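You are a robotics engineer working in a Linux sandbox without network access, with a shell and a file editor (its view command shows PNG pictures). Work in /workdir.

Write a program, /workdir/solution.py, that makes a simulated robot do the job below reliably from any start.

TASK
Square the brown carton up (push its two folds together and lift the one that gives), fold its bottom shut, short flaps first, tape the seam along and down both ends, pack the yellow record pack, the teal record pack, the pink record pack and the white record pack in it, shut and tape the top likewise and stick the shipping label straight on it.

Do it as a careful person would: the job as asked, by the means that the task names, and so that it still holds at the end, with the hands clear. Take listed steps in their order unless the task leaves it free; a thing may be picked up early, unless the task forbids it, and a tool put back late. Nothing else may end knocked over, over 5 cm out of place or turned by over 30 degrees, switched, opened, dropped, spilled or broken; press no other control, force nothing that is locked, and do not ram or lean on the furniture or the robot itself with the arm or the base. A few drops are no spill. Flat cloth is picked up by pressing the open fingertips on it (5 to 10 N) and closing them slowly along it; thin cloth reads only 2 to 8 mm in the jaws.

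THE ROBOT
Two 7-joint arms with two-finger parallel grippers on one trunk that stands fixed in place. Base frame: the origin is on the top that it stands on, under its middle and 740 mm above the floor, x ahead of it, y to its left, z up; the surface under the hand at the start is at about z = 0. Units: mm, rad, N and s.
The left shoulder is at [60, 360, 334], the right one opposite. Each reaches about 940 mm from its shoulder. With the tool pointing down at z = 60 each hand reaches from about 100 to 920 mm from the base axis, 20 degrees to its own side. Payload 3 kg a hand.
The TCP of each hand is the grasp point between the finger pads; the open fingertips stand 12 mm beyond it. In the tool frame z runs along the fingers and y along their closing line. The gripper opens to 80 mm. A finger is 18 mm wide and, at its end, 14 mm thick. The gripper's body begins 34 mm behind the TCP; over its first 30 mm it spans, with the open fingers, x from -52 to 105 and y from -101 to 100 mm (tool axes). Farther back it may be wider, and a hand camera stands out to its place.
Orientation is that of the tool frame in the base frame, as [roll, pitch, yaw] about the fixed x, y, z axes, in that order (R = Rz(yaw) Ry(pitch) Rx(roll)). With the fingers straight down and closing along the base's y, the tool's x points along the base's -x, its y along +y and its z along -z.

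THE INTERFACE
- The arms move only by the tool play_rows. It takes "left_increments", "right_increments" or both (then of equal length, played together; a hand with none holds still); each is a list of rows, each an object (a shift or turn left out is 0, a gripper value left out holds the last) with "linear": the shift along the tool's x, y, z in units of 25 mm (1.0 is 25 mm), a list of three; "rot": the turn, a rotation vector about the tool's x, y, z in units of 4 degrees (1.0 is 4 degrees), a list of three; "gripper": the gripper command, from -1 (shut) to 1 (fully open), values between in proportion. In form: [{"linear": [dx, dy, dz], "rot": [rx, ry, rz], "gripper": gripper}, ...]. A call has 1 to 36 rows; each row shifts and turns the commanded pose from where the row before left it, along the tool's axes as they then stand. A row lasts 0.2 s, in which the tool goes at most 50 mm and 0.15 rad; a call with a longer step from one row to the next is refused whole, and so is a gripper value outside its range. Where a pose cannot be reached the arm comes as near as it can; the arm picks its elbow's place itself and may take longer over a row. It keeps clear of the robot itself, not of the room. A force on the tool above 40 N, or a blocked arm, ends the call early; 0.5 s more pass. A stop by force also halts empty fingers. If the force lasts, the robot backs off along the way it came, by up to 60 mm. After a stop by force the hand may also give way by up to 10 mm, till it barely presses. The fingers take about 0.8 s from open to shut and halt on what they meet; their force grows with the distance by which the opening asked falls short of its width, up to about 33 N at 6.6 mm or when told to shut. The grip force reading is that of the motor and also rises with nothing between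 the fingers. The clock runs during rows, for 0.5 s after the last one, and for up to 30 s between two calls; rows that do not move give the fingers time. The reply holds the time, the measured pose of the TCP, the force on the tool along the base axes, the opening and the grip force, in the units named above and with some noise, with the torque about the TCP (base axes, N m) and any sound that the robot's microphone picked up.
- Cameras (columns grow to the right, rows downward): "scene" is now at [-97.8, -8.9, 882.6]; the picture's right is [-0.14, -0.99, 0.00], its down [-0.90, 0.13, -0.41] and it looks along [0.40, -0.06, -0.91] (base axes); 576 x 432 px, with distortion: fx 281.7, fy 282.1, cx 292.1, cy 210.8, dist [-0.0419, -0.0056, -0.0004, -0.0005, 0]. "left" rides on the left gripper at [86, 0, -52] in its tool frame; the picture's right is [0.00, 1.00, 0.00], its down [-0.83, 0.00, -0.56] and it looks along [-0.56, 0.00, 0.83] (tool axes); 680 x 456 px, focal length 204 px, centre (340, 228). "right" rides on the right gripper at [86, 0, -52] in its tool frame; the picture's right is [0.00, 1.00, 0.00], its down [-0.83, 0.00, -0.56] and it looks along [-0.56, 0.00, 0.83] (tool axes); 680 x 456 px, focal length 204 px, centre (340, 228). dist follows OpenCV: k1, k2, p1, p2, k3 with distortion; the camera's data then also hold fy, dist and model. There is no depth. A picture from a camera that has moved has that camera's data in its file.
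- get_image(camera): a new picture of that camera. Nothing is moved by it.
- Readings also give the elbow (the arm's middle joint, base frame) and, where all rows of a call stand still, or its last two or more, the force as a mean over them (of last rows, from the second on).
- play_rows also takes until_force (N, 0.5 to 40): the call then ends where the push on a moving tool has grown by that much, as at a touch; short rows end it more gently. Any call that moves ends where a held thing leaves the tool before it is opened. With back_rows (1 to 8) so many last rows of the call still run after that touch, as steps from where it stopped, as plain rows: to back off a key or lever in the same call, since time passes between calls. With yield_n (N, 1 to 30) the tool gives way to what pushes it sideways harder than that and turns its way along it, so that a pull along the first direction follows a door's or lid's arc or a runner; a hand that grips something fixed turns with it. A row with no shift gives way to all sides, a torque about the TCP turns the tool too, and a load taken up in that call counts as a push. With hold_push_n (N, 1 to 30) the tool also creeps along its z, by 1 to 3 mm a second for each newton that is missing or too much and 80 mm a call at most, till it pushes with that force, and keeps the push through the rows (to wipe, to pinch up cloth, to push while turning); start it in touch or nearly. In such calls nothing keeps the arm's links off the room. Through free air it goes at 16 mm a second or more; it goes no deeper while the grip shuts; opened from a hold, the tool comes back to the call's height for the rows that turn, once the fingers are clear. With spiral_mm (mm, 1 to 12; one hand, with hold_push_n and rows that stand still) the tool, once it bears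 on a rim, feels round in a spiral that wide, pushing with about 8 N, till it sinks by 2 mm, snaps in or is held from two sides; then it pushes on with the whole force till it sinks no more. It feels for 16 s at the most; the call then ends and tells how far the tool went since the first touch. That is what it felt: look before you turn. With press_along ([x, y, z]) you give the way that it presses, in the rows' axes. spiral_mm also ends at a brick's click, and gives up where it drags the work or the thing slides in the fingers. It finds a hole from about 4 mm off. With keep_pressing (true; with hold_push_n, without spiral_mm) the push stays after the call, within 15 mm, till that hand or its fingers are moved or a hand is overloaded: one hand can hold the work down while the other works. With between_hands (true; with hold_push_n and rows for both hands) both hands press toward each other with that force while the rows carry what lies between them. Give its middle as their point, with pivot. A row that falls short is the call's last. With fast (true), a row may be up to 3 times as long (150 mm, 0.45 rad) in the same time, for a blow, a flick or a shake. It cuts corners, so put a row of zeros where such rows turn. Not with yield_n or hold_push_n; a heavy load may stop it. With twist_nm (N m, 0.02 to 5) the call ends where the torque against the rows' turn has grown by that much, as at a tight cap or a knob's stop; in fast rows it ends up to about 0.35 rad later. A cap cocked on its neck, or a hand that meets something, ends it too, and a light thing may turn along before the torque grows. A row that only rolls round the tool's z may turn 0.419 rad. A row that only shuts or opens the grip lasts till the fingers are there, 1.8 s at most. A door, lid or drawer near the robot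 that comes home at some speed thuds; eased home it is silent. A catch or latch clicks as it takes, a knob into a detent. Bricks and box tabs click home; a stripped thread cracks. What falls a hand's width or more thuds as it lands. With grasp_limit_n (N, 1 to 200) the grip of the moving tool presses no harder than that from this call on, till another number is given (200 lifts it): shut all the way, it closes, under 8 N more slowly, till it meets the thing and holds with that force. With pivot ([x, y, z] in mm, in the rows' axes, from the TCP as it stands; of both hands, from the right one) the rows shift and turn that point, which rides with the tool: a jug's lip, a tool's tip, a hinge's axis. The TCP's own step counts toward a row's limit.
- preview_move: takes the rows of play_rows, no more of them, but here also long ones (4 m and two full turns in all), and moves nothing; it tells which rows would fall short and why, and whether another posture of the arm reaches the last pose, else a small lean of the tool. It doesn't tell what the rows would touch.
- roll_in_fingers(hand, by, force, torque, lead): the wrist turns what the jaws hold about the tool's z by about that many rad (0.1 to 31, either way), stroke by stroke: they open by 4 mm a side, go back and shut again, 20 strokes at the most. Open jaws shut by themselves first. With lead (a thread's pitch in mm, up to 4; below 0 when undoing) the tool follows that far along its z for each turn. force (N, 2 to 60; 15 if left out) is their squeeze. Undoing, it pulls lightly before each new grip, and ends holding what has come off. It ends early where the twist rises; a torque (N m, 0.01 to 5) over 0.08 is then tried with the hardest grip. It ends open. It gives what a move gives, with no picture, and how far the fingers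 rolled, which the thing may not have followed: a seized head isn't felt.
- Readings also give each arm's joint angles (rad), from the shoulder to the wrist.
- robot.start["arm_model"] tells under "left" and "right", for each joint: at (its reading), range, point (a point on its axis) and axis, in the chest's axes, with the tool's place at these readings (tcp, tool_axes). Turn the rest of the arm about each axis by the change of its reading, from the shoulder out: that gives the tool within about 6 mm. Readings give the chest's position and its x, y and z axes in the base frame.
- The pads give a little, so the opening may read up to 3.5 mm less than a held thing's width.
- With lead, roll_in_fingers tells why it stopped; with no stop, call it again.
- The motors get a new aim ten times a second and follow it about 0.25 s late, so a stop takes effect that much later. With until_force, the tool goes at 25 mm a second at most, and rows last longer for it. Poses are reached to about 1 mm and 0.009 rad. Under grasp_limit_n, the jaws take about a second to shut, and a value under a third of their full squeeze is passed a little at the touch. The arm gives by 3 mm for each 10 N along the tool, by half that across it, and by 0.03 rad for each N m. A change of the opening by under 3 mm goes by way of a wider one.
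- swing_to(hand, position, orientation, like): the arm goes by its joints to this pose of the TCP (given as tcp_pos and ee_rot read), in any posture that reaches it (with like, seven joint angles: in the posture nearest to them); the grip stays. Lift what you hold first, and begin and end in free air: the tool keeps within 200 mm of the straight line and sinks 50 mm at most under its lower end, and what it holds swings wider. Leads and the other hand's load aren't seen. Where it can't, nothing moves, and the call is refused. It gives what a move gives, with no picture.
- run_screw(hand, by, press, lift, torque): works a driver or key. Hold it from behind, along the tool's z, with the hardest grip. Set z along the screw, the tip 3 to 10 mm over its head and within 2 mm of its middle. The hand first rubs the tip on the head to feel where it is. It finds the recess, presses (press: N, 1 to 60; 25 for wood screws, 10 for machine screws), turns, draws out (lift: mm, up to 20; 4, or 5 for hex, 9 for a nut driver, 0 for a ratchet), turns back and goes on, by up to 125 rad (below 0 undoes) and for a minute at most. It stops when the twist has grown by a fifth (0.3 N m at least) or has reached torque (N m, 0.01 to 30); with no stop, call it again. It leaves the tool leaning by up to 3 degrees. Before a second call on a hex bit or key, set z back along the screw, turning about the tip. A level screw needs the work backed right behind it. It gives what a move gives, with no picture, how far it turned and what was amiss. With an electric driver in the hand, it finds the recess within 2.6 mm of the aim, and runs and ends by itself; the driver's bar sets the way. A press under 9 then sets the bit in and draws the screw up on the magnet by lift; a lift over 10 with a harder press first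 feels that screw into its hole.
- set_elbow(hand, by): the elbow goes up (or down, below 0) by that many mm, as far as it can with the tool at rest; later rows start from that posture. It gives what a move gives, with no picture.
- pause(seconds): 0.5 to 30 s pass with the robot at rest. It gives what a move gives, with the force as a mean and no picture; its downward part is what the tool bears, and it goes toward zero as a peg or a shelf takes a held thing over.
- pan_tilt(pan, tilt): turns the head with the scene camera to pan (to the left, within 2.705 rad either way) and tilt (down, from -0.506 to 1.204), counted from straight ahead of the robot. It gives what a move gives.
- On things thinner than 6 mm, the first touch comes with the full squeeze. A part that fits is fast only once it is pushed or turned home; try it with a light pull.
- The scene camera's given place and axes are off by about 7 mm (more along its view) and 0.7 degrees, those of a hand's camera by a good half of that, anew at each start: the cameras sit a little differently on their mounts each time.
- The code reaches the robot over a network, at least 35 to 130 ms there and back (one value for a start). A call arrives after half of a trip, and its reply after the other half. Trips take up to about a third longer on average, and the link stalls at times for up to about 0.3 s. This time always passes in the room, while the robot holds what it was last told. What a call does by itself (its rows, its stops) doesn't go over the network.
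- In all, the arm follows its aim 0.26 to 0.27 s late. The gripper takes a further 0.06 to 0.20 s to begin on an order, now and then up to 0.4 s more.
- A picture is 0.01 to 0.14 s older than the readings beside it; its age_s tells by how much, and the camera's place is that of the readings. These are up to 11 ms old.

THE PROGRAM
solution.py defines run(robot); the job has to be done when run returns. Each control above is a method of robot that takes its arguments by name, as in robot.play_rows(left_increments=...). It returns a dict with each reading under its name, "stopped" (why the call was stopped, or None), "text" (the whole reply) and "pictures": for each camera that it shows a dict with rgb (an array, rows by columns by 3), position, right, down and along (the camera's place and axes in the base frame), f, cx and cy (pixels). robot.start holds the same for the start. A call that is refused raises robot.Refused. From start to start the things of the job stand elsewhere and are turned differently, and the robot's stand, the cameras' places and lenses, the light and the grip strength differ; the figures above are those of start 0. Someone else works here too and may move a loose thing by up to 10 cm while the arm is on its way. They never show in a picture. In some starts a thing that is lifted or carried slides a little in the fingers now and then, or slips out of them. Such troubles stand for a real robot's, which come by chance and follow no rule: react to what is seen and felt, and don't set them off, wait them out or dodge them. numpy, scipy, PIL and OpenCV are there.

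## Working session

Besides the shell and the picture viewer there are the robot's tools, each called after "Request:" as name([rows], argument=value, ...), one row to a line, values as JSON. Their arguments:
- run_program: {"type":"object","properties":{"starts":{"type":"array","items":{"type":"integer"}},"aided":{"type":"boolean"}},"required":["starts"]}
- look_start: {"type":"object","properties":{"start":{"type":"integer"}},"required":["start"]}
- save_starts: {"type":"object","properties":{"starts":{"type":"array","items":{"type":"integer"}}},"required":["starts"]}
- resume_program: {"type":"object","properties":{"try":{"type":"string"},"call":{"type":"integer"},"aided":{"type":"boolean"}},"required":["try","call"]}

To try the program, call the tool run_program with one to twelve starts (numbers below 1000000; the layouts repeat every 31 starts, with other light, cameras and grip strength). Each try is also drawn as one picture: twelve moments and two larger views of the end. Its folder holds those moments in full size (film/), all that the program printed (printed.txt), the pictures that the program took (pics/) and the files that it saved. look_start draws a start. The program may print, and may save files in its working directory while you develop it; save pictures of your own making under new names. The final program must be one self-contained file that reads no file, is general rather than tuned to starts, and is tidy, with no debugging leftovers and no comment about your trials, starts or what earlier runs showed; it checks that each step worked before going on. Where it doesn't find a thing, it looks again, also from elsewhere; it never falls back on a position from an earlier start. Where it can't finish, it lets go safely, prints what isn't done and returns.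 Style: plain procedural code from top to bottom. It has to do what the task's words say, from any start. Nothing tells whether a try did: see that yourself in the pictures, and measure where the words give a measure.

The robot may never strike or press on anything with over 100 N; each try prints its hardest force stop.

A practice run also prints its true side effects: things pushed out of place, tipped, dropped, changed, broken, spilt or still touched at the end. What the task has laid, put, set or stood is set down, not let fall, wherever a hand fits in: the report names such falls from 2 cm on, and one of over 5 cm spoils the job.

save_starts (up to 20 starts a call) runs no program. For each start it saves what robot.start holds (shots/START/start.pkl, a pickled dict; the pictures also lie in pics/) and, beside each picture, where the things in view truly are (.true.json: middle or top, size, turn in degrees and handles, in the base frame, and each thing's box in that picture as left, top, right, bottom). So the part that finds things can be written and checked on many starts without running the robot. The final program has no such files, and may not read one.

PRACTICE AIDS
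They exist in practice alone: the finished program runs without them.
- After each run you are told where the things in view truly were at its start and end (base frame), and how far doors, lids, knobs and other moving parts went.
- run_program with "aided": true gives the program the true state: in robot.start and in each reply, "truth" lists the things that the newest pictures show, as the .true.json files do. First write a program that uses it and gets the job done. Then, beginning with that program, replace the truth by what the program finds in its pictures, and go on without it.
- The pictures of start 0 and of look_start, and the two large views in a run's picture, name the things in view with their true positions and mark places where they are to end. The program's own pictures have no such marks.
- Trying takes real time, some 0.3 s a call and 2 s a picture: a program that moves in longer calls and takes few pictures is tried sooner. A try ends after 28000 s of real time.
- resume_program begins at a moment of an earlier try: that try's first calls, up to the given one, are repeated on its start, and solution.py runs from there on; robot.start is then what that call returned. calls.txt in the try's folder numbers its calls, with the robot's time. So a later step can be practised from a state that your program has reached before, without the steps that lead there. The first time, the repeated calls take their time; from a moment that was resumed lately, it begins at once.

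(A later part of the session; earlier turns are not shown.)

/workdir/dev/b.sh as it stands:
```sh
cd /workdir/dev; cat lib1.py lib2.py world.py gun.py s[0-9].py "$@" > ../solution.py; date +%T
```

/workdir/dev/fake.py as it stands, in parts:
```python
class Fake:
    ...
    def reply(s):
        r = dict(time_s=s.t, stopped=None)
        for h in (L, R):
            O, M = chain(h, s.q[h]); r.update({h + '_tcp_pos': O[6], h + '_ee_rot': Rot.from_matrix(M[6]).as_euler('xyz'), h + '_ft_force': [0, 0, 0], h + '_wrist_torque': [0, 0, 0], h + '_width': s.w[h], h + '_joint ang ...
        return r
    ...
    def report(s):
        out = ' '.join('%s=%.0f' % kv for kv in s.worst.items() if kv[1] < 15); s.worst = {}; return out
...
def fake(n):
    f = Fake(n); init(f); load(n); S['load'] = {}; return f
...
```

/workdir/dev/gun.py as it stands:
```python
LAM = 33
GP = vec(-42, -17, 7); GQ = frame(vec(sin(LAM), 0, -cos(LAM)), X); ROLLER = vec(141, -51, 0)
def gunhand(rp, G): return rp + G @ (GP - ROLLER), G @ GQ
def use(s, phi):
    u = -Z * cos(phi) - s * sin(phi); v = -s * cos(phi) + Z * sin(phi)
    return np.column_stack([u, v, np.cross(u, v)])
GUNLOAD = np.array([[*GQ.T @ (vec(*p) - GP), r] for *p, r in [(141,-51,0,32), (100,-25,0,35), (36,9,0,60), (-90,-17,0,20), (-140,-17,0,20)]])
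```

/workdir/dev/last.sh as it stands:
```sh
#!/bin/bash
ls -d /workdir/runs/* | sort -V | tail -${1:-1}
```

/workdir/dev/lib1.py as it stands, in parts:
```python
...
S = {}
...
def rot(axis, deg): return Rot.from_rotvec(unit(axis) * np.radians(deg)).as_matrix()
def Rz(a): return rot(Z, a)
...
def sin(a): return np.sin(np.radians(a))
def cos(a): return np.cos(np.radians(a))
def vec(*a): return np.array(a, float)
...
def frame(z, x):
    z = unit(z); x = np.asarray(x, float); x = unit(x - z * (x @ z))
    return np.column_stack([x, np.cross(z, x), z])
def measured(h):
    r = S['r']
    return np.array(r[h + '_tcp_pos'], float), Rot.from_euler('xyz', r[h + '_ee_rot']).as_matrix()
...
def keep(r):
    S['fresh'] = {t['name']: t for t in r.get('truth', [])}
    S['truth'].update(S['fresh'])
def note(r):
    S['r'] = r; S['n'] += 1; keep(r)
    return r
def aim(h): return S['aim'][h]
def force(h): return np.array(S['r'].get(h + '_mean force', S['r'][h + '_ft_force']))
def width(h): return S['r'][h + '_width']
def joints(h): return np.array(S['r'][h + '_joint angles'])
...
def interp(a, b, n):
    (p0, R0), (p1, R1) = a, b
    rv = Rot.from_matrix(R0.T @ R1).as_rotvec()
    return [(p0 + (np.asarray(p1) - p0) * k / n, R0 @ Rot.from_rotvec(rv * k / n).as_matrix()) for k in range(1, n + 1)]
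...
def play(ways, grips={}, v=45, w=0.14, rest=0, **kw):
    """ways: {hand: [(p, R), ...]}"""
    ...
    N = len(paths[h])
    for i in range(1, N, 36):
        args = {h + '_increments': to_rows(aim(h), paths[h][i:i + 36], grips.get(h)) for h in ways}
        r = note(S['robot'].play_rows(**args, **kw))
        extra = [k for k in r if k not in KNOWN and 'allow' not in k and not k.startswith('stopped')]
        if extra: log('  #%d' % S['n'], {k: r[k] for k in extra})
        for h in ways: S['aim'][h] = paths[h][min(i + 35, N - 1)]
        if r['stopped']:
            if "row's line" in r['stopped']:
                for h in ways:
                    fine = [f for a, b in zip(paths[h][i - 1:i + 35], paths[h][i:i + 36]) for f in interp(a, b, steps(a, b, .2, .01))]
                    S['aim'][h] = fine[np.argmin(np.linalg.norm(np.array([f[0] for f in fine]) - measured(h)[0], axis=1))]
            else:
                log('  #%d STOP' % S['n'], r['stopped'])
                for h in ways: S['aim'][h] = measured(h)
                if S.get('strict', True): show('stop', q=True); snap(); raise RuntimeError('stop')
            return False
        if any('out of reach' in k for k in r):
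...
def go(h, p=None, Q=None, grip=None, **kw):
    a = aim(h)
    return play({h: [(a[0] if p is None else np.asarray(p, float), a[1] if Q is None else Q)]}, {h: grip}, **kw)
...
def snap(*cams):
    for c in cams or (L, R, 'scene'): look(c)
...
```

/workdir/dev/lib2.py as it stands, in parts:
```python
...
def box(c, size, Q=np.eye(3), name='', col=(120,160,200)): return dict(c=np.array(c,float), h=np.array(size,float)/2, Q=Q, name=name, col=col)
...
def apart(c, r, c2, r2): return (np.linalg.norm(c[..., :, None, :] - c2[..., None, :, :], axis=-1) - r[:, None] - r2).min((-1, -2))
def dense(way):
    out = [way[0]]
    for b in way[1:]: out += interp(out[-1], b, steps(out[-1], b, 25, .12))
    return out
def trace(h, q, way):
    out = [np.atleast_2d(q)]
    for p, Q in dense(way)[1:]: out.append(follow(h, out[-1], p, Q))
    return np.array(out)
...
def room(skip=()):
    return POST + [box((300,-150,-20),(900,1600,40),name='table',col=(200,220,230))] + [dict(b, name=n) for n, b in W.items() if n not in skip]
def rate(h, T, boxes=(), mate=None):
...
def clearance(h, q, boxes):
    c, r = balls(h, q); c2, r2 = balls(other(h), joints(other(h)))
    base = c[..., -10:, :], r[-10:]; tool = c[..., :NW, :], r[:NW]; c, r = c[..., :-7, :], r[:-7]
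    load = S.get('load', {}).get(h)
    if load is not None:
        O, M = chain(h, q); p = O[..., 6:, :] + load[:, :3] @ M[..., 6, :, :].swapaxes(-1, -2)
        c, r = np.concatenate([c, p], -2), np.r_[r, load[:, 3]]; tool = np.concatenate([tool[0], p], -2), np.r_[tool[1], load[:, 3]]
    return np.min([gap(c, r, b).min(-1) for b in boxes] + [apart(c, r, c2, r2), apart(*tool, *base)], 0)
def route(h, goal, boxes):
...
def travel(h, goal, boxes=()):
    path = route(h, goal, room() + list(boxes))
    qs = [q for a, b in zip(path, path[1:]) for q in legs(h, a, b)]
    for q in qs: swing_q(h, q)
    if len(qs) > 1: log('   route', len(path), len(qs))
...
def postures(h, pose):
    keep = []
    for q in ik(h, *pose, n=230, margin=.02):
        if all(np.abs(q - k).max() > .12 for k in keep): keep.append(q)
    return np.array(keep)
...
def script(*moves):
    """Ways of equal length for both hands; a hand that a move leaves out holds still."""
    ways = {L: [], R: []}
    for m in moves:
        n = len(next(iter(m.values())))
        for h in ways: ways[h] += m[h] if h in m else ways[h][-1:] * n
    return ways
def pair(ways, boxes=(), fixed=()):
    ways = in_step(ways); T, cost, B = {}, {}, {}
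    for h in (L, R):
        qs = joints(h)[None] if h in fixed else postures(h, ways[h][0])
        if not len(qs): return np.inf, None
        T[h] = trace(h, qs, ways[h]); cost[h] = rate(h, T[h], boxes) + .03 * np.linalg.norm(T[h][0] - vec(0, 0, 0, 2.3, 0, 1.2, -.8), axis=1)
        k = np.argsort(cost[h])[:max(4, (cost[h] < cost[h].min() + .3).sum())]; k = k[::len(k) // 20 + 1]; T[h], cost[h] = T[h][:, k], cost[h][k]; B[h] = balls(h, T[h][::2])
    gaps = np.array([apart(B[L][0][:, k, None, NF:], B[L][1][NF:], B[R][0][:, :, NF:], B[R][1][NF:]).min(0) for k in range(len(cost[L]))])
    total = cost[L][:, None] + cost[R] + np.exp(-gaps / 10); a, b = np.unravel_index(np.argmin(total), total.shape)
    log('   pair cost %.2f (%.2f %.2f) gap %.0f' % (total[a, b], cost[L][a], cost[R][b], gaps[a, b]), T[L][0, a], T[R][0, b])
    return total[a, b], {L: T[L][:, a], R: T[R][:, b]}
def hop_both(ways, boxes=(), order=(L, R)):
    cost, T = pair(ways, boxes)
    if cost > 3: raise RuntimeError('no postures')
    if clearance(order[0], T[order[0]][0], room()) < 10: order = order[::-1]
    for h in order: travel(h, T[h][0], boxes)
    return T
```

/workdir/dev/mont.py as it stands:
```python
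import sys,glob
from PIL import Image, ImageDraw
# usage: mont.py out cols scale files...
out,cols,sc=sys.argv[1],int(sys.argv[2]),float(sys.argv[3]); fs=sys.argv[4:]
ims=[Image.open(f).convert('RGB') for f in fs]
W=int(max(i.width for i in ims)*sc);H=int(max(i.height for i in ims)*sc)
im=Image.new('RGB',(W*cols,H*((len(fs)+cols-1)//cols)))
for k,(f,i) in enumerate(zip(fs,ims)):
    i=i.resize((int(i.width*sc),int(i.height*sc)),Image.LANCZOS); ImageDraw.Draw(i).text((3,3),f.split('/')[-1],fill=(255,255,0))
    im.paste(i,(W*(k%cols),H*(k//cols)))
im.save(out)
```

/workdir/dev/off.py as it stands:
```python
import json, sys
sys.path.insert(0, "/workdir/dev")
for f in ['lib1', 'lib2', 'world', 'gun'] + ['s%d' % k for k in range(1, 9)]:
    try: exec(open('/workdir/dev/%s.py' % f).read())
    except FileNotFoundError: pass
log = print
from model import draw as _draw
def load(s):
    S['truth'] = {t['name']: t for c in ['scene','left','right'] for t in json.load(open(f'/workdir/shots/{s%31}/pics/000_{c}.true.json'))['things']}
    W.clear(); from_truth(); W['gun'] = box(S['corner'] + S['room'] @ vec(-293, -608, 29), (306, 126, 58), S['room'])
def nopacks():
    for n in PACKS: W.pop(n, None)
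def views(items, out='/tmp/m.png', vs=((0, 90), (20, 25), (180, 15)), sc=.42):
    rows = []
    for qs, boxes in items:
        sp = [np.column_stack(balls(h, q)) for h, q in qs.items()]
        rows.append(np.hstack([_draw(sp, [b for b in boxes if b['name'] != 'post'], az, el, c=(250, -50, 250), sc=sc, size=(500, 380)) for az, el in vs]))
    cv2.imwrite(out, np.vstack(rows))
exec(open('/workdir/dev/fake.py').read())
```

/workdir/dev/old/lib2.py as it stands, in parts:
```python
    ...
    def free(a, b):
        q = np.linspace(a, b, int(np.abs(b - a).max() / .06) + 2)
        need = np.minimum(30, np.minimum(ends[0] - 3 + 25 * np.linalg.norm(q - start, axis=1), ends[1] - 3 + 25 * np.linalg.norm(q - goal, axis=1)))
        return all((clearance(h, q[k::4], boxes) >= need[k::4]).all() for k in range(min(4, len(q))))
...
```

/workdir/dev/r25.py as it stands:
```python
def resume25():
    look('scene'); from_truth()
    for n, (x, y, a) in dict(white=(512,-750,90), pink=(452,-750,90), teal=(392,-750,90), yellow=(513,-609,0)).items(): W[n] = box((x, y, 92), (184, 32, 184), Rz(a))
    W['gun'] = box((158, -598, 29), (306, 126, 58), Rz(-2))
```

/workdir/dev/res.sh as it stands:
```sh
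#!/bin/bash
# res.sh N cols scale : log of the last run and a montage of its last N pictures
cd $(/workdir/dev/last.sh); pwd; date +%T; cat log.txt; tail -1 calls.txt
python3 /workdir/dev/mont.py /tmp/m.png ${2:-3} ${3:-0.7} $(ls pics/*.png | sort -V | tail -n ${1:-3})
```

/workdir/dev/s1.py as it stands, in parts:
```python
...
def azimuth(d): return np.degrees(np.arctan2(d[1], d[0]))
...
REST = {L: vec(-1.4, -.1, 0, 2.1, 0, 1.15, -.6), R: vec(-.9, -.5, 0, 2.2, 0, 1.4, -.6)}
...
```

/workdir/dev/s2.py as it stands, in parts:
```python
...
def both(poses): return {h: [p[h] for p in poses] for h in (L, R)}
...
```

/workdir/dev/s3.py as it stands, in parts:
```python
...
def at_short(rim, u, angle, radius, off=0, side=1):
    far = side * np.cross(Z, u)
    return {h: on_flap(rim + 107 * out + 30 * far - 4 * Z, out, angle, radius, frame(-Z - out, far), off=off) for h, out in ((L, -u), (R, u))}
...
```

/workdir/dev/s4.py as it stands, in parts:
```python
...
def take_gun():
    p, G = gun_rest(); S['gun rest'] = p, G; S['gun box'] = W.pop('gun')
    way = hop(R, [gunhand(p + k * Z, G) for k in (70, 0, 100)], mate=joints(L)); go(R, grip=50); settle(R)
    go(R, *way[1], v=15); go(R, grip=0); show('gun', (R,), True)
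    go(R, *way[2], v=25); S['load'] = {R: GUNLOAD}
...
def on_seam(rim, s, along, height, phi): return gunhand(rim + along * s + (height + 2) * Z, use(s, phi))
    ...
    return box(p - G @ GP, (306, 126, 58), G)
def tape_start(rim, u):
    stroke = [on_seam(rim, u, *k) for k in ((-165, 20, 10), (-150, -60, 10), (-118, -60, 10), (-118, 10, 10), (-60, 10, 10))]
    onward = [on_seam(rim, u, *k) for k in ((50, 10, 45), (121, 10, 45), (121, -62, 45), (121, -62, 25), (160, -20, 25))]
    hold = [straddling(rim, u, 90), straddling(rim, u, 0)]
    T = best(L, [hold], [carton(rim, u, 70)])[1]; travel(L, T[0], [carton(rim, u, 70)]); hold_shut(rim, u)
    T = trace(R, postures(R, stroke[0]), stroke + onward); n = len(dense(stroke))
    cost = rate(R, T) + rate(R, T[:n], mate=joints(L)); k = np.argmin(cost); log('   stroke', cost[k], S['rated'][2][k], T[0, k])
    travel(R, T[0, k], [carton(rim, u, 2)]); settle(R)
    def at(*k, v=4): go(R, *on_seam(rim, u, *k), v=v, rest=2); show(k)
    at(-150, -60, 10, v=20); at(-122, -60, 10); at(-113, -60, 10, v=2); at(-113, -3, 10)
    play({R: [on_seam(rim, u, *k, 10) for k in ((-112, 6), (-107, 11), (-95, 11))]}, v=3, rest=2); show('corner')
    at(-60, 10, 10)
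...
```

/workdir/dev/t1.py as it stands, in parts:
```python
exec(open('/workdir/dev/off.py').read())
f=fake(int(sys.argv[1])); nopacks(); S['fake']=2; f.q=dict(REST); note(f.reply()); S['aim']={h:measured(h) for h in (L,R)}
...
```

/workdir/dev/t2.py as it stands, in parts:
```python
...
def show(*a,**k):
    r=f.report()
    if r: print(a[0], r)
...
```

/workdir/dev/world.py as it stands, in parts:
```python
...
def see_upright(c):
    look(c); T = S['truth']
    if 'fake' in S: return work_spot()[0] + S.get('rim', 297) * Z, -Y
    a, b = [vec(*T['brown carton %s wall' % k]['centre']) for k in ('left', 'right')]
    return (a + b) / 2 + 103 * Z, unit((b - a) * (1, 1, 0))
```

```bash
cd /workdir/dev; ./res.sh 3 3 .8
```

```text
/workdir/runs/041_start25
15:00:53
   pair cost 0.32 (0.18 0.14) gap 232 [-0.8  0.6 -0.2  2.3  0.8  1.9 -0.5] [ 0.   0.8  0.8  2.1  2.   0.9 -0.6]
   route 3 2
   route 3 2
#7 near t=188 carton [353 375   2] y-83 t0 bB=0 bT=-1 bw=104 fB=0 fT=0 lB=0 lT=0 lw=76 rB=0 rT=0 rw=76
    l [338 492 94] e[-0.7 0.2 -0.4] F[1.1 0.9 0.3] w80 r [373 215 95] e[0.2 0.6 0.8] F[0.1 -0.6 -0.3] w79
#8 pinch t=190 carton [357 356   2] y-83 t0 bB=0 bT=-1 bw=91 fB=0 fT=0 lB=0 lT=0 lw=89 rB=0 rT=0 rw=89
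    l [341 474 95] e[-0.3 3.9 0.8] F[-1.8 8.4 0.6] w80 r [372 234 95] e[1.7 -1.8 1.1] F[2.2 -6.6 4.1] w80
#9 rolled t=197 carton [277 170 208] y-91 t91 bB=0 bT=-1 bw=90 fB=0 fT=0 lB=0 lT=0 lw=90 rB=0 rT=0 rw=90
    l [373 288 208] e[0.9 2.9 -0.8] F[0.1 7.7 -0.8] w80 r [369 47 208] e[0.7 -2.7 -0.7] F[0.1 -7.9 -0.7] w79
#10 moved t=200 carton [196  60 208] y-90 t91 bB=0 bT=-1 bw=90 fB=0 fT=0 lB=0 lT=0 lw=90 rB=0 rT=0 rw=90
    l [294 183 212] e[0.5 2.1 -0.2] F[-0.3 11.3 -0.3] w80 q -0.26 -0.18 0.25 2.89 1.18 1.50 1.30 r [294 -64 212] e[0.4 -3. 0.2] F[0.2 -12.6 -1.1] w79 q -0.70 -0.27 1.13 2.83 1.64 1.52 1.37
#11 down t=202 carton [196  60 195] y-90 t90 bB=0 bT=0 bw=90 fB=0 fT=0 lB=0 lT=0 lw=90 rB=0 rT=0 rw=90
    l [295 183 200] e[1.1 2.5 0.1] F[-0.3 9.5 0.3] w80 r [294 -64 200] e[0.6 -2.9 -0. ] F[0.3 -8.8 2.6] w79
#12 open t=204 carton [195  63 194] y-90 t90 bB=0 bT=0 bw=92 fB=0 fT=0 lB=0 lT=0 lw=88 rB=0 rT=0 rw=88
    l [294 224 200] e[0.7 -0.6 0.1] F[-0.2 -0.2 0.4] w80 r [294 -104 200] e[-0. 0.5 -0.1] F[0.1 0.3 -0.8] w79
[287.  61. 297.] -89.46454101443547
   pair cost 0.28 (0.16 0.10) gap 42 [-0.3 -1.   0.2  2.9  0.9  1.5 -3.5] [ 0.1 -0.9  0.3  2.8  1.1  1.2 -3.3]
   route 3 2
   route 3 2
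#19 short t=227 carton [196  65 194] y-91 t90 bB=0 bT=1 bw=91 fB=0 fT=-0 lB=92 lT=0 lw=89 rB=92 rT=0 rw=89
    l [317 122 311] e[0.9 1.5 2. ] F[-1.3 3.3 4.5] w0 r [318 -1 311] e[0.3 -2.3 1.7] F[1.4 -3.7 5.1] w0
   pair cost 0.35 (0.07 0.06) gap 15 [ 0.9 -0.6  0.   2.3  0.3  1.6  0.9] [ 0.5 -0.4 -0.   2.5  1.3  0.9 -1.8]
   route 3 2
   route 3 2
#27 hold t=247 carton [196  91 194] y-95 t90 bB=-1 bT=2 bw=92 fB=-2 fT=-0 lB=89 lT=0 lw=88 rB=87 rT=0 rw=88
    l [224 60 311] e[1.4 -0.5 3.8] F[-0.6 -3.5 7.6] w79 r [423 -30 423] e[0. -0.2 -0.1] F[0.1 0.1 -0.3] w0
#29 2 t=251 carton [195  91 194] y-96 t90 bB=18 bT=0 bw=92 fB=-2 fT=1 lB=89 lT=0 lw=88 rB=88 rT=0 rw=88
    l [223 60 311] e[0.4 -0.4 3.3] F[-3.6 -3.1 7.1] w80 r [360 -31 377] e[0.4 -0.4 2.9] F[4. 0.9 5.7] w0
#30 6 t=255 carton [196  92 194] y-96 t90 bB=88 bT=1 bw=92 fB=-2 fT=0 lB=90 lT=0 lw=88 rB=90 rT=0 rw=88
    l [225 61 310] e[1.7 0.3 2.2] F[1.1 -1.4 4. ] w80 r [321 -30 314] e[-0.3 0.8 1.7] F[-1.9 0.2 5. ] w0
#33 out t=258 carton [195  93 194] y-96 t90 bB=41 bT=1 bw=92 fB=-2 fT=1 lB=84 lw=88 rB=89 rT=0 rw=88
    l [225 60 434] e[1.8 -0.1 -0.1] F[-0.6 0.2 -1. ] w80 r [343 -30 363] e[-0.5 -0. -0.4] F[0.3 -0.3 0.7] w0
#35 backed t=263 carton [195  93 194] y-96 t90 bB=41 bT=1 bw=92 fB=-2 lB=84 lT=0 lw=88 rB=89 rT=0 rw=88
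    l [160 12 382] e[-0.3 0.5 1.2] F[0.3 0.2 -0.8] w80 r [395 -29 296] e[-0.1 0.5 -0.7] F[-0.7 -0.7 0.7] w0
#36 2 t=266 carton [226 115 195] y-104 t90 bB=34 bT=1 bw=91 fB=16 fT=1 lB=85 lw=89 rB=87 rT=0 rw=89
    l [220 13 373] e[-0.7 0.7 1.6] F[-5.1 2.5 1.6] w80 r [396 -31 296] e[1.1 -0.7 -0.7] F[4.7 -1.5 -1. ] w0
#37 6 t=270 carton [238 133 194] y-111 t90 bB=35 bT=-0 bw=90 fB=90 fT=3 lB=90 lw=90 rB=90 rT=0 rw=90
    l [256 12 313] e[0. -0.5 4.4] F[-0.7 -2.9 7. ] w80 r [395 -30 296] e[-0.6 0.4 -0.5] F[-0. -0.1 0. ] w0
#40 again t=280 carton [242 130 194] y-109 t90 bB=39 bT=0 bw=90 fB=42 fT=1 lB=87 lw=90 rB=87 rT=0 rw=90
    l [220 13 433] e[-0. 0.3 1.1] F[0. 0.1 0.3] w80 r [345 -31 363] e[0.9 -0.4 -0.4] F[0. 0. -0.3] w0
#41 creased t=281 carton [242 130 194] y-109 t90 bB=39 bT=0 bw=90 fB=42 fT=1 lB=87 lw=90 rB=87 rT=0 rw=90
    l [220 13 433] e[-0.1 0.2 1.1] F[0.6 -0.1 0.8] w80 r [358 -70 424] e[1.1 0.5 -0.1] F[-0.6 -0.3 -0.4] w0
   route 2 2
   choose right cost 0.35 hand 50 table lim 0.07 env 132 own 81 in -81 0.1 -0.8 -1.8 2.6 2.7 -0.4 -1.3 -> -0.0 -0.7 -1.7 2.6 2.8 -0.5 -1.4
   route 2 2
#49 gun t=297 carton [242 130 194] y-109 t90
    r [116 -614 37] e[0.8 -0.9 1.2] F[0.2 -0.2 0.5] w22 q 0.30 -0.86 -2.04 2.62 2.42 -0.30 -1.12
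[328.5  99.  297. ] -109.36581753871035
   choose left cost 0.06 hand 101 post lim 0.57 env 76 own 229 in 20 0.6 -0.4 0.5 2.3 -0.5 1.4 -1.2 -> 0.6 -0.3 0.6 2.5 -0.6 1.2 -1.0
   route 3 2
#55 40 t=306 carton [256 122 202] y-108 t93 bB=65 bw=90 fB=42 lB=88 lw=90 rB=88 rw=90 gun [ 157 -597  129] y-2 t0
    l [298 28 355] e[-0.6 0. 0.9] F[-1.6 -0.3 2.7] w80
#56 20 t=308 carton [265 115 194] y-106 t90 bB=76 bw=90 fB=52 lB=89 lw=90 rB=89 rT=0 rw=90 gun [ 157 -597  129] y-2 t0
    l [299 27 334] e[-0.1 -0.5 0.5] F[-0.6 -1.1 4. ] w80
#57 0 t=310 carton [265 115 194] y-106 t90 bB=87 bw=90 fB=73 lB=90 lw=90 rB=90 rT=0 rw=90 gun [ 157 -597  129] y-2 t0
    l [298 27 320] e[-0.3 -0.6 6.2] F[0.4 1. 20.8] w80
#58 shut t=312 carton [265 116 194] y-106 t90 bB=89 bw=90 fB=76 lB=90 lw=90 rB=90 rT=0 rw=90 gun [ 157 -597  129] y-2 t0
    l [299 27 318] e[-0.2 -1.1 8.9] F[1.1 2.4 29.8] w80
   stroke 0.11635730980795284 72.4335324297669 [ 0.2  1.   1.4  0.9 -0.1  1.6 -1.6]
   refused it found no way there; nothing moved [-0.18, 0.29, 0.05, 0.2, 0.85, 0.04, -2.34]
   route 5 7
#68 (-150, -60, 10) t=336 carton [264 116 194] y-106 t90 bB=89 bw=90 fB=77 lB=90 lw=90 rB=90 rT=0 rw=90 gun [387 265 386] y52 t87
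    l [298 27 317] e[-0.5 -1.2 8.5] F[0.2 2. 28. ] w80 r [384 240 424] e[-1.3 0.5 -1.4] F[0. 0.3 -4.7] w22
#69 (-122, -60, 10) t=339 carton [264 116 194] y-106 t90 bB=89 bw=90 fB=77 lB=90 lw=90 rB=90 rT=0 rw=90 gun [379 238 387] y52 t87
    l [298 27 317] e[-0.5 -1.2 8.5] F[0. 2.1 27.6] w80 r [376 214 425] e[-0.1 0.4 -0.2] F[-0.1 -0.2 -3.8] w22
  #70 {'heard': 'rip'}
#70 (-113, -60, 10) t=341 carton [264 115 194] y-106 t90 bB=89 bw=90 fB=77 lB=90 lw=90 rB=90 rT=0 rw=90 gun [375 232 389] y54 t87
    l [298 26 317] e[-0.6 -1.3 8.5] F[0.1 1.5 27.8] w80 r [372 206 426] e[-1.4 1.5 1. ] F[1.1 3.5 -4.3] w22
#71 (-113, -3, 10) t=345 carton [265 115 194] y-106 t90 bB=89 bw=90 fB=77 lB=90 lw=90 rB=90 rT=0 rw=90 gun [376 231 446] y53 t87
    l [298 26 317] e[-0.6 -1.4 8.5] F[0.3 1.2 28.1] w80 r [372 206 483] e[-0.8 1.3 0.7] F[1.1 2.6 -2.8] w22
#72 corner t=348 carton [265 114 194] y-107 t90 bB=88 bw=91 fB=76 lB=90 lw=89 rB=90 rT=0 rw=89 gun [371 217 459] y55 t87
    l [298 25 318] e[-1.1 -2.8 8.9] F[-0.5 -2.4 28.4] w80 r [368 191 496] e[0.3 2.7 -0. ] F[2.1 6.9 -5.9] w22
#73 (-60, 10, 10) t=351 carton [264 113 195] y-107 t90 bB=87 bw=91 fB=75 lB=90 lw=89 rB=90 rT=0 rw=89 gun [362 191 460] y57 t84
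    l [297 22 319] e[-2.2 -5.3 10.3] F[-2.9 -8.4 29.5] w80 r [356 159 494] e[0.3 4.3 -1.1] F[3. 9.9 -9.9] w25
#75 free t=354 carton [239  79 194] y-110 t90 bB=51 bw=91 fB=45 fT=2 lB=88 lw=89 rB=88 rT=0 rw=89 gun [358 182 453] y55 t87
    l [249 -12 383] e[-0.7 -0.5 -0.2] F[-0.2 -0.1 0.3] w80 r [355 157 495] e[-0.7 1.7 -0.2] F[0.7 0. -4.2] w22
   swing missed [-2.67, 0.75, 0.21, -0.12, 1.96, 1.61, -0.95]
   route 4 4
  #80 {'heard': 'snap'}
#80 along t=376 carton [213  32 194] y-101 t90 bB=39 bw=90 fB=35 lB=89 lw=90 rB=87 rT=0 rw=90 gun [282 -24 444] y68 t89
    l [149 873 364] e[0.3 0.2 0.3] F[-0. 0. 0.1] w80 r [277 -67 463] e[-0.1 2. 0.6] F[0.1 -0.4 -2.1] w22
   choose left cost 0.05 hand 200 wall lim 0.34 env 185 own 192 in -49 0.5 -0.6 0.1 2.6 0.0 1.2 -1.3 -> 0.5 -0.6 0.1 2.7 0.1 1.0 -1.3
   route 2 2
#84 held t=384 carton [212  32 194] y-102 t90 bB=40 bw=90 fB=35 lB=89 lT=0 lw=90 rB=87 rw=90 gun [281 -23 444] y68 t89
    l [351 160 307] e[0.5 -0.2 0.4] F[0. -0.1 0. ] w80 r [276 -66 462] e[-1.3 2.3 -0.1] F[0.5 -0. -2. ] w22
180 384.1 s get_image
```

View /tmp/m.png

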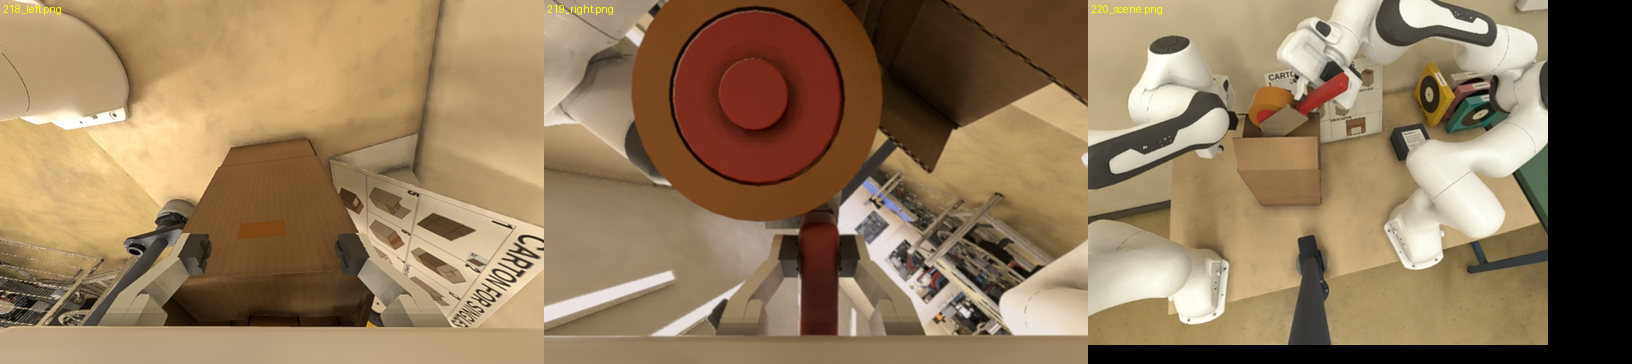

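```bash
cd /workdir/dev; sed -n 108,122p ../runs/041*/calls.txt; cat > e1.py <<'E'
def main(robot):
    resume25(); rim, u = vec(287, 61, 297), Rz(-89.46) @ X; show('start')
    play(both([at_short(rim, u, 50, 58)]), v=20, rest=3); show('50')
    play(both([at_short(rim, u, 20, 70, 60)]), v=20, rest=3); show('away'); snap()
E
./b.sh r25.py e1.py
```

```text
108 212.7 s swing_to
109 217.8 s swing_to
110 220.9 s swing_to
111 222.6 s play_rows
112 227.2 s play_rows
113 229.3 s play_rows
114 232.4 s swing_to
115 234.1 s swing_to
116 238.6 s swing_to
117 241.7 s swing_to
118 242.6 s play_rows
119 244.2 s play_rows
120 246.8 s play_rows
121 248.1 s play_rows
122 251.3 s play_rows
15:01:05
```

Request:
resume_program(try="041_start25", call=111, aided=true)

```text
start 25: the program ran to its end; ended at 227 s after 6 calls; force stops 0; side effects: none; picture: runs/042_start25/film.png
truly, at the start (base frame, mm): yellow record pack middle [139.0, 155.0, 92.0], turned -88.0 degrees; brown carton inside top [117.0, -90.0, 94.0], turned -90.0 degrees; teal record pack middle [219.0, 159.0, 92.0], turned -91.0 degrees; pink record pack middle [299.0, 155.0, 92.0], turned -90.0 degrees; white record pack middle [379.0, 159.0, 92.0], turned -92.0 degrees; shipping label middle [324.0, -470.0, 75.0], turned -90.0 degrees; leaflet middle [540.0, -180.0, 133.0], turned -90.0 degrees; brown carton back top flap middle [363.0, -270.0, 12.0], turned to 0.0 degrees (shut 90.0, open 0.0); brown carton front top flap middle [363.0, -90.0, 2.0], turned to 0.0 degrees (shut 90.0, open 0.0); brown carton left top flap middle [359.0, -75.0, 9.0], turned to 0.0 degrees (shut 90.0, open 0.0); label feeder middle [350.0, -470.0, 38.0], turned -90.0 degrees; brown carton back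 wall middle [214.0, -270.0, 12.0], turned to 178.0 degrees (shut 90.0, open 0.0)
truly, at the end (base frame, mm): brown carton middle [195.0, 62.0, 194.0], turned -89.0 degrees; yellow record pack middle [513.0, -609.0, 92.0], turned 180.0 degrees; brown carton inside top [287.0, 63.0, 291.0], turned -89.0 degrees; teal record pack middle [391.0, -750.0, 92.0], turned 90.0 degrees; pink record pack middle [452.0, -748.0, 92.0], turned 90.0 degrees; white record pack middle [512.0, -751.0, 92.0], turned -90.0 degrees; shipping label middle [324.0, -470.0, 75.0], turned -90.0 degrees; brown carton left bottom flap middle [285.0, 151.0, 336.0], turned to 21.2 degrees (shut 90.0, open 0.0); brown carton right bottom flap middle [288.0, -29.0, 336.0], turned to 21.7 degrees (shut 90.0, open 0.0); brown carton back bottom flap middle [379.0, 59.0, 343.0], turned to 0.0 degrees (shut 90.0, open 0.0); brown carton front bottom flap middle [195.0, 62.0, 343.0], turned to 0.5 degrees (shut 90.0, open 0.0); brown carton left wall middle [285.0, 168.0, 194.0], turned to 88.3 degrees (shut 90.0, open 0.0); brown carton right wall middle [288.0, -46.0, 194.0], turned to 88.3 degrees (shut 90.0, open 0.0); brown carton back wall middle [379.0, 59.0, 194.0], turned to 91.7 degrees (shut 90.0, open 0.0); brown carton left top flap middle [285.0, 168.0, 49.0], turned to 0.0 degrees (shut 90.0, open 0.0); brown carton right top flap middle [288.0, -46.0, 49.0], turned to -0.0 degrees (shut 90.0, open 0.0)
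truly, parts that move: brown carton back top flap turns from 90 (shut) to 0 (open) degrees: 0 at the start, -0.9 to 0.3 on the way, 0.2 at the end; brown carton front top flap turns from 90 (shut) to 0 (open) degrees: 0 at the start, 0 to 0.3 on the way, 0.3 at the end; brown carton left top flap turns from 90 (shut) to 0 (open) degrees: 0 at the start, 0 to 0 on the way, 0 at the end; brown carton back wall turns from 90 (shut) to 0 (open) degrees: 178 at the start, 90 to 178 on the way, 91.7 at the end; brown carton left wall turns from 90 (shut) to 0 (open) degrees: 75.8 at the start, 75.8 to 90 on the way, 88.3 at the end; brown carton right wall turns from 90 (shut) to 0 (open) degrees: 75.8 at the start, 75.8 to 90 on the way, 88.3 at the end; brown carton left bottom flap turns from 90 (shut) to 0 (open) degrees: 0 at the start, 0 to 46.4 on the way, 21.2 at the end; brown carton right top flap turns from 90 (shut) to 0 (open) degrees: -0 at the start, -0 to -0 on the way, -0 at the end
```

```bash
cd /workdir/dev; ./res.sh 3 3 .8
```

```text
/workdir/runs/042_start25
15:02:20
#1 start t=223 carton [195  63 194] y-90 t90 bB=0 bT=0 bw=92 fB=0 fT=0 lB=0 lT=0 lw=88 rB=0 rT=0 rw=88
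    l [316 192 362] e[0. 0. 0.] F[0. 0.2 0.1] w0 r [318 -71 362] e[0. 0. 0.] F[-0.5 -0.5 0.6] w0
#2 50 t=225 carton [195  62 194] y-89 t90 bB=0 bT=0 bw=92 fB=0 fT=0 lB=46 lT=0 lw=88 rB=47 rT=0 rw=88
    l [315 137 342] e[-1. 2.2 0.4] F[0. 6.3 0.7] w0 r [319 -15 341] e[1. -3.5 0.1] F[0.5 -6.3 0.9] w0
#3 away t=227 carton [195  62 194] y-89 t90 bB=0 bT=0 bw=92 fB=0 lB=21 lT=0 lw=88 rB=22 rT=0 rw=88
    l [315 218 390] e[-0.8 1.7 -0.5] F[-0.2 0.2 -0.1] w0 r [319 -95 391] e[0.9 -1. 0.6] F[-0.3 -0.4 0.2] w0
117 227.3 s get_image
```

```bash
cd /workdir/dev
python3 - <<'E'
s=open('lib1.py').read()
s=s.replace("""    S['r'] = r; S['n'] += 1; keep(r)
""","""    S['r'] = r; S['n'] += 1; keep(r)
    for n in ('brown carton', 'leaflet', 'label feeder'):
        t = S['fresh'].get(n)
        if t and np.abs(vec(*t['centre']) - S.setdefault('was ' + n, t['centre'])).max() > (5 if 'carton' in n else 1.5): S['was ' + n] = t['centre']; log('  #%d moved' % S['n'], n, np.array(t['centre'], int), t['yaw'])
""")
s=s.replace("""            if "row's line" in r['stopped']:
""","""            for h in (L, R):
                if h not in ways: S['aim'][h] = measured(h)
            if "row's line" in r['stopped']:
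""")
open('lib1.py','w').write(s)
s=open('r25.py').read().replace("def resume25():\n","def resume25(n):\n    S['n'] += n\n"); open('r25.py','w').write(s)
s=open('lib2.py').read()
s=s.replace("[apart(c, r, c2, r2), apart(*tool, *base)]","[apart(c, r, c2, r2) - 30, apart(*tool, *base) - 15, 100 * q[..., 3] - 40]")
open('lib2.py','w').write(s)
E
cat > s3.py <<'E'
def touching(point, normal, Q, opening=0):
    """Pose in which the fingertips, centred on point, just touch the plane through it."""
    return point - 12 * Q[:, 2] + normal * (9 * abs(normal @ Q[:, 0]) + (opening / 2 + 14) * abs(normal @ Q[:, 1])), Q
def leaning(out, lean, camera): return frame(-Z * cos(lean) - out * sin(lean), camera)
def carton(rim, u, flaps=92): return box(vec(*rim[:2], (rim[2] + flaps) / 2), (220, 190, rim[2] + flaps), Rz(azimuth(u)), 'carton')
def on_flap(hinge, out, angle, radius, off):
    normal = out * cos(angle) + Z * sin(angle)
    return hinge + radius * (Z * cos(angle) - out * sin(angle)) + (2 + off) * normal, normal
def at_short(rim, u, angle, radius=50, off=0):
    far = np.cross(Z, u)
    return {h: touching(*on_flap(rim + 107 * out + 32 * far - 4 * Z, out, angle, radius, off), leaning(out, 45, -far)) for h, out in ((L, -u), (R, u))}
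def on_shorts(rim, u, height):
    far = np.cross(Z, u)
    return touching(rim - 68 * far + (height - 2) * Z, Z, leaning(far, 17, -far), 80)
def from_right(point, u):
    Q = leaning(u, 60, u)
    return point + 86 * u + 14 * np.cross(Z, u) - Q @ vec(9, 0, 12), Q
def at_far(rim, u, angle, off=0, up=0): return from_right(on_flap(rim + 91.5 * np.cross(Z, u), np.cross(Z, u), angle, 72, off)[0] + up * Z, u)
def backing(rim, u, off=0, up=0): return from_right(rim + (93.5 + off) * np.cross(Z, u) + (up - 14) * Z, u)
def at_near(rim, u, angle, off=0, up=0):
    near = np.cross(u, Z); Q = leaning(near, angle / 6, near)
    return on_flap(rim + 91.5 * near + 48 * u, near, angle, 72, off)[0] + up * Z - Q @ vec(-9, 0, 12), Q
def across(rim, u, angle, off=0, up=0):
    """The left hand's fingers on either side of the seam, one of them on the near flap at this angle."""
    near = np.cross(u, Z); out = Rz(45) @ near; Q = leaning(out, 22, out)
    return on_flap(rim + 91.5 * near - 48 * u, near, angle, 60, off)[0] + up * Z - Q @ vec(9 * np.interp(angle, (50, 70), (-1, 1)), 40, 12), Q
def beside(rim, u, height):
    near = np.cross(u, Z)
    return touching(rim + 68 * near + (2 + height) * Z, Z, leaning(near, 15, near))
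def shutting(rim, u, deep):
    return dict(
        ready=both([at_short(rim, u, 0, 60, 60), at_short(rim, u, 0, 55, 8)]),
        short=both([at_short(rim, u, a) for a in np.linspace(10, deep, 11)]),
        leave=both([at_short(rim, u, 80), at_short(rim, u, 50, 55), at_short(rim, u, 20, 90, 45)]),
        over={L: [on_shorts(rim - 100 * u, u, 125), on_shorts(rim, u, 125), on_shorts(rim, u, 55)], R: [at_far(rim + 70 * u, u, 0, -30, 50), at_far(rim, u, 0, 25, 40), at_far(rim, u, 0, 25)]},
        hold={L: [on_shorts(rim, u, -2)]},
        far={R: [at_far(rim, u, a) for a in (*range(0, 91, 10), 93, 70, 50, 35)]},
        out={L: [on_shorts(rim, u, 125), at_near(rim, u, 0, 28, 40), at_near(rim, u, 0, 25)], R: [backing(rim, u, 15, 60), backing(rim, u, 15), backing(rim, u)]},
        near={L: [at_near(rim, u, a) for a in (*range(0, 91, 10), 70, 50, 35)]},
        turn={L: [at_near(rim, u, 35, 0, 40), across(rim, u, 30, 10, 50)], R: [backing(rim, u, 15), backing(rim, u, 15, 60)]},
        again={R: [at_far(rim, u, a) for a in (30, 50, 70, 90, 94)]},
        both={L: [across(rim, u, a) for a in (30, 50, 70, 90)] + [across(rim, u, 90, -4)]},
        away={R: [at_far(rim, u, 90, 20), at_far(rim + 120 * u, u, 90, 60)]})
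def shut(rim, u, deep):
    moves = shutting(rim, u, deep)
    hop_both(script(*moves.values(), {L: [across(rim, u, 90, 12), beside(rim, u, 12), beside(rim, u, 0)]}), [carton(rim, u)])
    for name, move in moves.items():
        play(move, {L: 0, R: 0} if name == 'ready' else {L: 80} if name == 'over' else {}, v=25 if name in ('ready', 'leave', 'over', 'out', 'turn', 'away') else 8, rest=1); show(name, list(move))
E
python3 - <<'E'
s=open('s4.py').read()
s=s[:s.index('def tape_start')]+'''def passing(rim, u, along):
    far = np.cross(Z, u)
    return gunhand(rim + along * u + 175 * far + 70 * Z, rot(u, 28) @ use(u, 10))
def tape_start(rim, u):
    lead = [passing(rim, u, 200), passing(rim, u, -140), on_seam(rim, u, -160, 0, 10), on_seam(rim, u, -150, -60, 10)]
    stroke = [on_seam(rim, u, *k) for k in ((-118, -60, 10), (-118, 10, 10), (-85, 10, 10))]
    onward = [on_seam(rim, u, *k) for k in ((50, 10, 45), (121, 10, 45), (121, -62, 45), (121, -62, 25), (160, -20, 25))]
    T = trace(R, postures(R, lead[0]), lead + stroke + onward); n = len(dense(lead + stroke))
    cost = rate(R, T) + rate(R, T[:n], mate=joints(L)); k = np.argmin(cost); log('   stroke', cost[k], S['rated'][2][k], T[0, k])
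    travel(R, T[0, k], [carton(rim, u, 2)]); play({R: lead[1:]}, v=30); show('lead')
    def at(*k, v=4): go(R, *on_seam(rim, u, *k), v=v, rest=2); show(k)
    at(-122, -60, 10); at(-110, -60, 10, v=2); at(-110, -3, 10)
    play({R: [on_seam(rim, u, *k, 10) for k in ((-110, 5), (-107, 10), (-97, 10))]}, v=3, rest=2); show('corner')
    at(-85, 9, 10)
def tape_along(rim, u):
    def at(*k, v=4): go(R, *on_seam(rim, u, *k), v=v, rest=2); show(k)
    play({L: [across(rim, u, 90, 12), beside(rim, u, 12)]}, v=10); show('free'); go(L, *beside(rim, u, -4), v=3, rest=2); show('held')
    for a in (-40, 10, 60, 100): at(a, 10, np.interp(a, (-85, 60), (10, 45)), v=10)
'''
open('s4.py','w').write(s)
E
cat > t2.py <<'E'
exec(open('/workdir/dev/off.py').read())
f=fake(int(sys.argv[1])); nopacks(); S['fake']=2; f.q=dict(REST); note(f.reply()); S['aim']={h:measured(h) for h in (L,R)}
def show(*a,**k):
    r=f.report()
    if r: print(a[0], r)
S['rim']=int(sys.argv[2]); rim,u=see_upright('scene')
try:
    shut(rim,u,110); take_gun(); tape_start(rim,u); q1=dict(f.q); tape_along(rim,u); q2=dict(f.q)
    play({R:[on_seam(rim, u, *k) for k in ((121, 10, 45), (121, -62, 45), (121, -62, 25), (160, -20, 25))]}); show('end')
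    views([(q,room()+[carton(rim,u,0)]) for q in (q1,q2)])
except RuntimeError as e:
    print(e); views([(f.q,room()+[carton(rim,u,0)])])
p,Q=across(rim,u,90); print([p+Q@vec(9,y,12)-rim for y in (47,-47)], passing(rim,u,0)[0]-rim, passing(rim,u,0)[1][:,2])
E
export OMP_NUM_THREADS=1 OPENBLAS_NUM_THREADS=1; time python3 t2.py 25 210;  python3 t2.py 7 297
```

```text
   pair cost 1.74 (1.05 0.47) gap 15 [-0.2 -0.8  0.1  3.   1.   1.2 -0.5] [-0.2 -0.9  0.7  2.9  1.4  1.3 -0.4]
ready liml=2 limr=9
short liml=3
leave liml=5
over liml=9
far arms=15
both l:post=13
away l:post=13 limr=4
   choose right cost 0.37 hand 50 table lim 0.07 env 129 own 70 in -67 0.0 -0.8 -1.8 2.7 2.7 -0.4 -1.4 -> -0.1 -0.7 -1.7 2.7 2.8 -0.5 -1.4
   route 2 2
gun l:post=13 limr=6
   stroke 0.04241749518176713 119.02754103451724 [-1.1  1.   2.1  2.  -0.3  1.8 -2.1]
   route 5 6
lead l:post=13 limr=7
(-122, -60, 10) l:post=13
(-110, -60, 10) l:post=13
(-110, -3, 10) l:post=13
corner l:post=13 load:L=11
(-85, 9, 10) l:post=13 load:L=3
free l:post=14 load:L=3
(-40, 10, np.float64(20.862068965517242)) load:L=-14
(10, 10, np.float64(32.93103448275862)) load:L=-16
(60, 10, np.float64(45.0)) load:L=-5
end load:L=14
[array([-36.4,  52.9,   2. ]), array([ 30. , -13.5,   2. ])] [ 93.8   1.7 237.6] [-0.5  0.1 -0.9]
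   pair cost 0.76 (0.40 0.15) gap 15 [ 0.1 -1.  -0.2  2.9  0.7  1.3 -0.2] [-0.1 -1.   0.5  2.9  1.2  1.4 -0.2]
ready liml=9
short liml=6
leave liml=8
far arms=15
out l:post=14
away limr=10
   choose right cost 0.70 hand 50 table lim 0.03 env 139 own 44 in -60 0.1 1.4 -1.6 3.0 1.7 2.0 0.2 -> 0.1 1.5 -1.7 3.0 1.5 2.0 0.2
   route 3 3
gun limr=3
   stroke 0.5318740324576678 80.62388143468502 [-0.4 -0.3  0.7  1.8  0.5  2.1 -2.9]
   route 4 3
lead limr=3
corner load:L=11
(-85, 9, 10) load:L=3
free load:L=3
(-40, 10, np.float64(20.862068965517242)) load:L=-14
(10, 10, np.float64(32.93103448275862)) load:L=-16
(60, 10, np.float64(45.0)) load:L=-5
end load:L=14
[array([-36.4,  52.9,   2. ]), array([ 30. , -13.5,   2. ])] [ 93.8   1.7 237.6] [-0.5  0.1 -0.9]
real	0m5.748s
user	0m5.138s
sys	0m0.291s
```

```bash
cd /workdir/dev; python3 - <<'E'
s=open('s3.py').read()
s=s.replace("""rim + 107 * out + 32 * far - 4 * Z, out, angle, radius, off), leaning(out, 45, -far))""","""rim + 107 * out - 12 * far - 4 * Z, out, angle, radius, off), Rz(33 * SG[h]) @ leaning(out, 43, -far))""")
s=s.replace("Q = leaning(out, 22, out)","Q = leaning(out, 16, out)").replace("rim + 68 * near + (2 + height) * Z, Z, leaning(near, 15, near)","rim + 80 * near - 30 * u + (2 + height) * Z, Z, leaning(near, 16, near)").replace("91.5 * near - 48 * u","91.5 * near - 44 * u")
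s=s.replace("at_far(rim + 120 * u, u, 90, 60)","at_far(rim + 80 * u + 60 * np.cross(Z, u), u, 90, 70)")
open('s3.py','w').write(s)
s=open('gun.py').read()
s=s.replace("(141,-51,0,32), (100,-25,0,35), (36,9,0,60), (-90,-17,0,20), (-140,-17,0,20)]","(138,-48,15,20), (138,-48,-15,20), (105,-30,0,32), (-90,-17,0,20), (-140,-17,0,20)] + [(36 + 26 * cos(a), 9 + 26 * sin(a), 0, 33) for a in range(0, 360, 60)]")
open('gun.py','w').write(s)
E
export OMP_NUM_THREADS=1 OPENBLAS_NUM_THREADS=1; time python3 t2.py 7 210;  python3 t2.py 25 297
```

```text
   pair cost 0.86 (0.58 0.05) gap 15 [ 0.2 -0.7 -0.2  2.9  0.5  1.4 -0.7] [ 0.2 -0.6  0.2  2.9  0.9  1.2 -0.6]
ready liml=10
short liml=11
leave liml=13
far arms=15
out l:post=14
   choose right cost 0.70 hand 50 table lim 0.03 env 139 own 44 in -60 0.1 1.4 -1.6 3.0 1.7 2.0 0.2 -> 0.1 1.5 -1.7 3.0 1.5 2.0 0.2
   route 4 4
gun limr=3
   stroke 0.03881389166490902 77.7825004781509 [-1.2  1.   2.1  2.1 -0.3  1.8 -2.1]
   route 8 8
lead limr=3
(-110, -60, 10) load:L=15
(-110, -3, 10) load:L=15
corner load:L=11
(-85, 9, 10) load:L=2
free liml=5 load:L=5
held liml=3
(-40, 10, np.float64(20.862068965517242)) liml=3
(10, 10, np.float64(32.93103448275862)) liml=3
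(60, 10, np.float64(45.0)) liml=3
(100, 10, np.float64(45.0)) liml=3
end liml=3
[array([-36.4,  48.9,   2. ]), array([ 30. , -17.5,   2. ])] [ 93.8   1.7 237.6] [-0.5  0.1 -0.9]
   pair cost 0.35 (0.09 0.04) gap 15 [ 0.6 -0.9 -0.5  2.8  0.3  1.5 -0.3] [ 0.3 -0.7  0.1  2.7  0.8  1.4 -0.5]
far arms=15
   choose right cost 0.37 hand 50 table lim 0.07 env 129 own 70 in -67 0.0 -0.8 -1.8 2.7 2.7 -0.4 -1.4 -> -0.1 -0.7 -1.7 2.7 2.8 -0.5 -1.4
   route 2 2
gun limr=14
   stroke 4.011708813127573 61.24452638957456 [-0.  -0.3  0.4  1.8  0.4  2.  -2.8]
   route 3 3
lead limr=7 load:L=-2
(-122, -60, 10) load:L=-15
(-110, -60, 10) load:L=-17
(-110, -3, 10) load:L=-17
corner arms=9 load:L=-16
(-85, 9, 10) arms=8 load:L=-15
free arms=13 load:L=-15
held liml=14
(-40, 10, np.float64(20.862068965517242)) liml=14
(10, 10, np.float64(32.93103448275862)) liml=14
(60, 10, np.float64(45.0)) liml=14
(100, 10, np.float64(45.0)) liml=14
end liml=14
[array([-36.4,  48.9,   2. ]), array([ 30. , -17.5,   2. ])] [ 93.8   1.7 237.6] [-0.5  0.1 -0.9]
real	0m6.960s
user	0m6.506s
sys	0m0.342s
```

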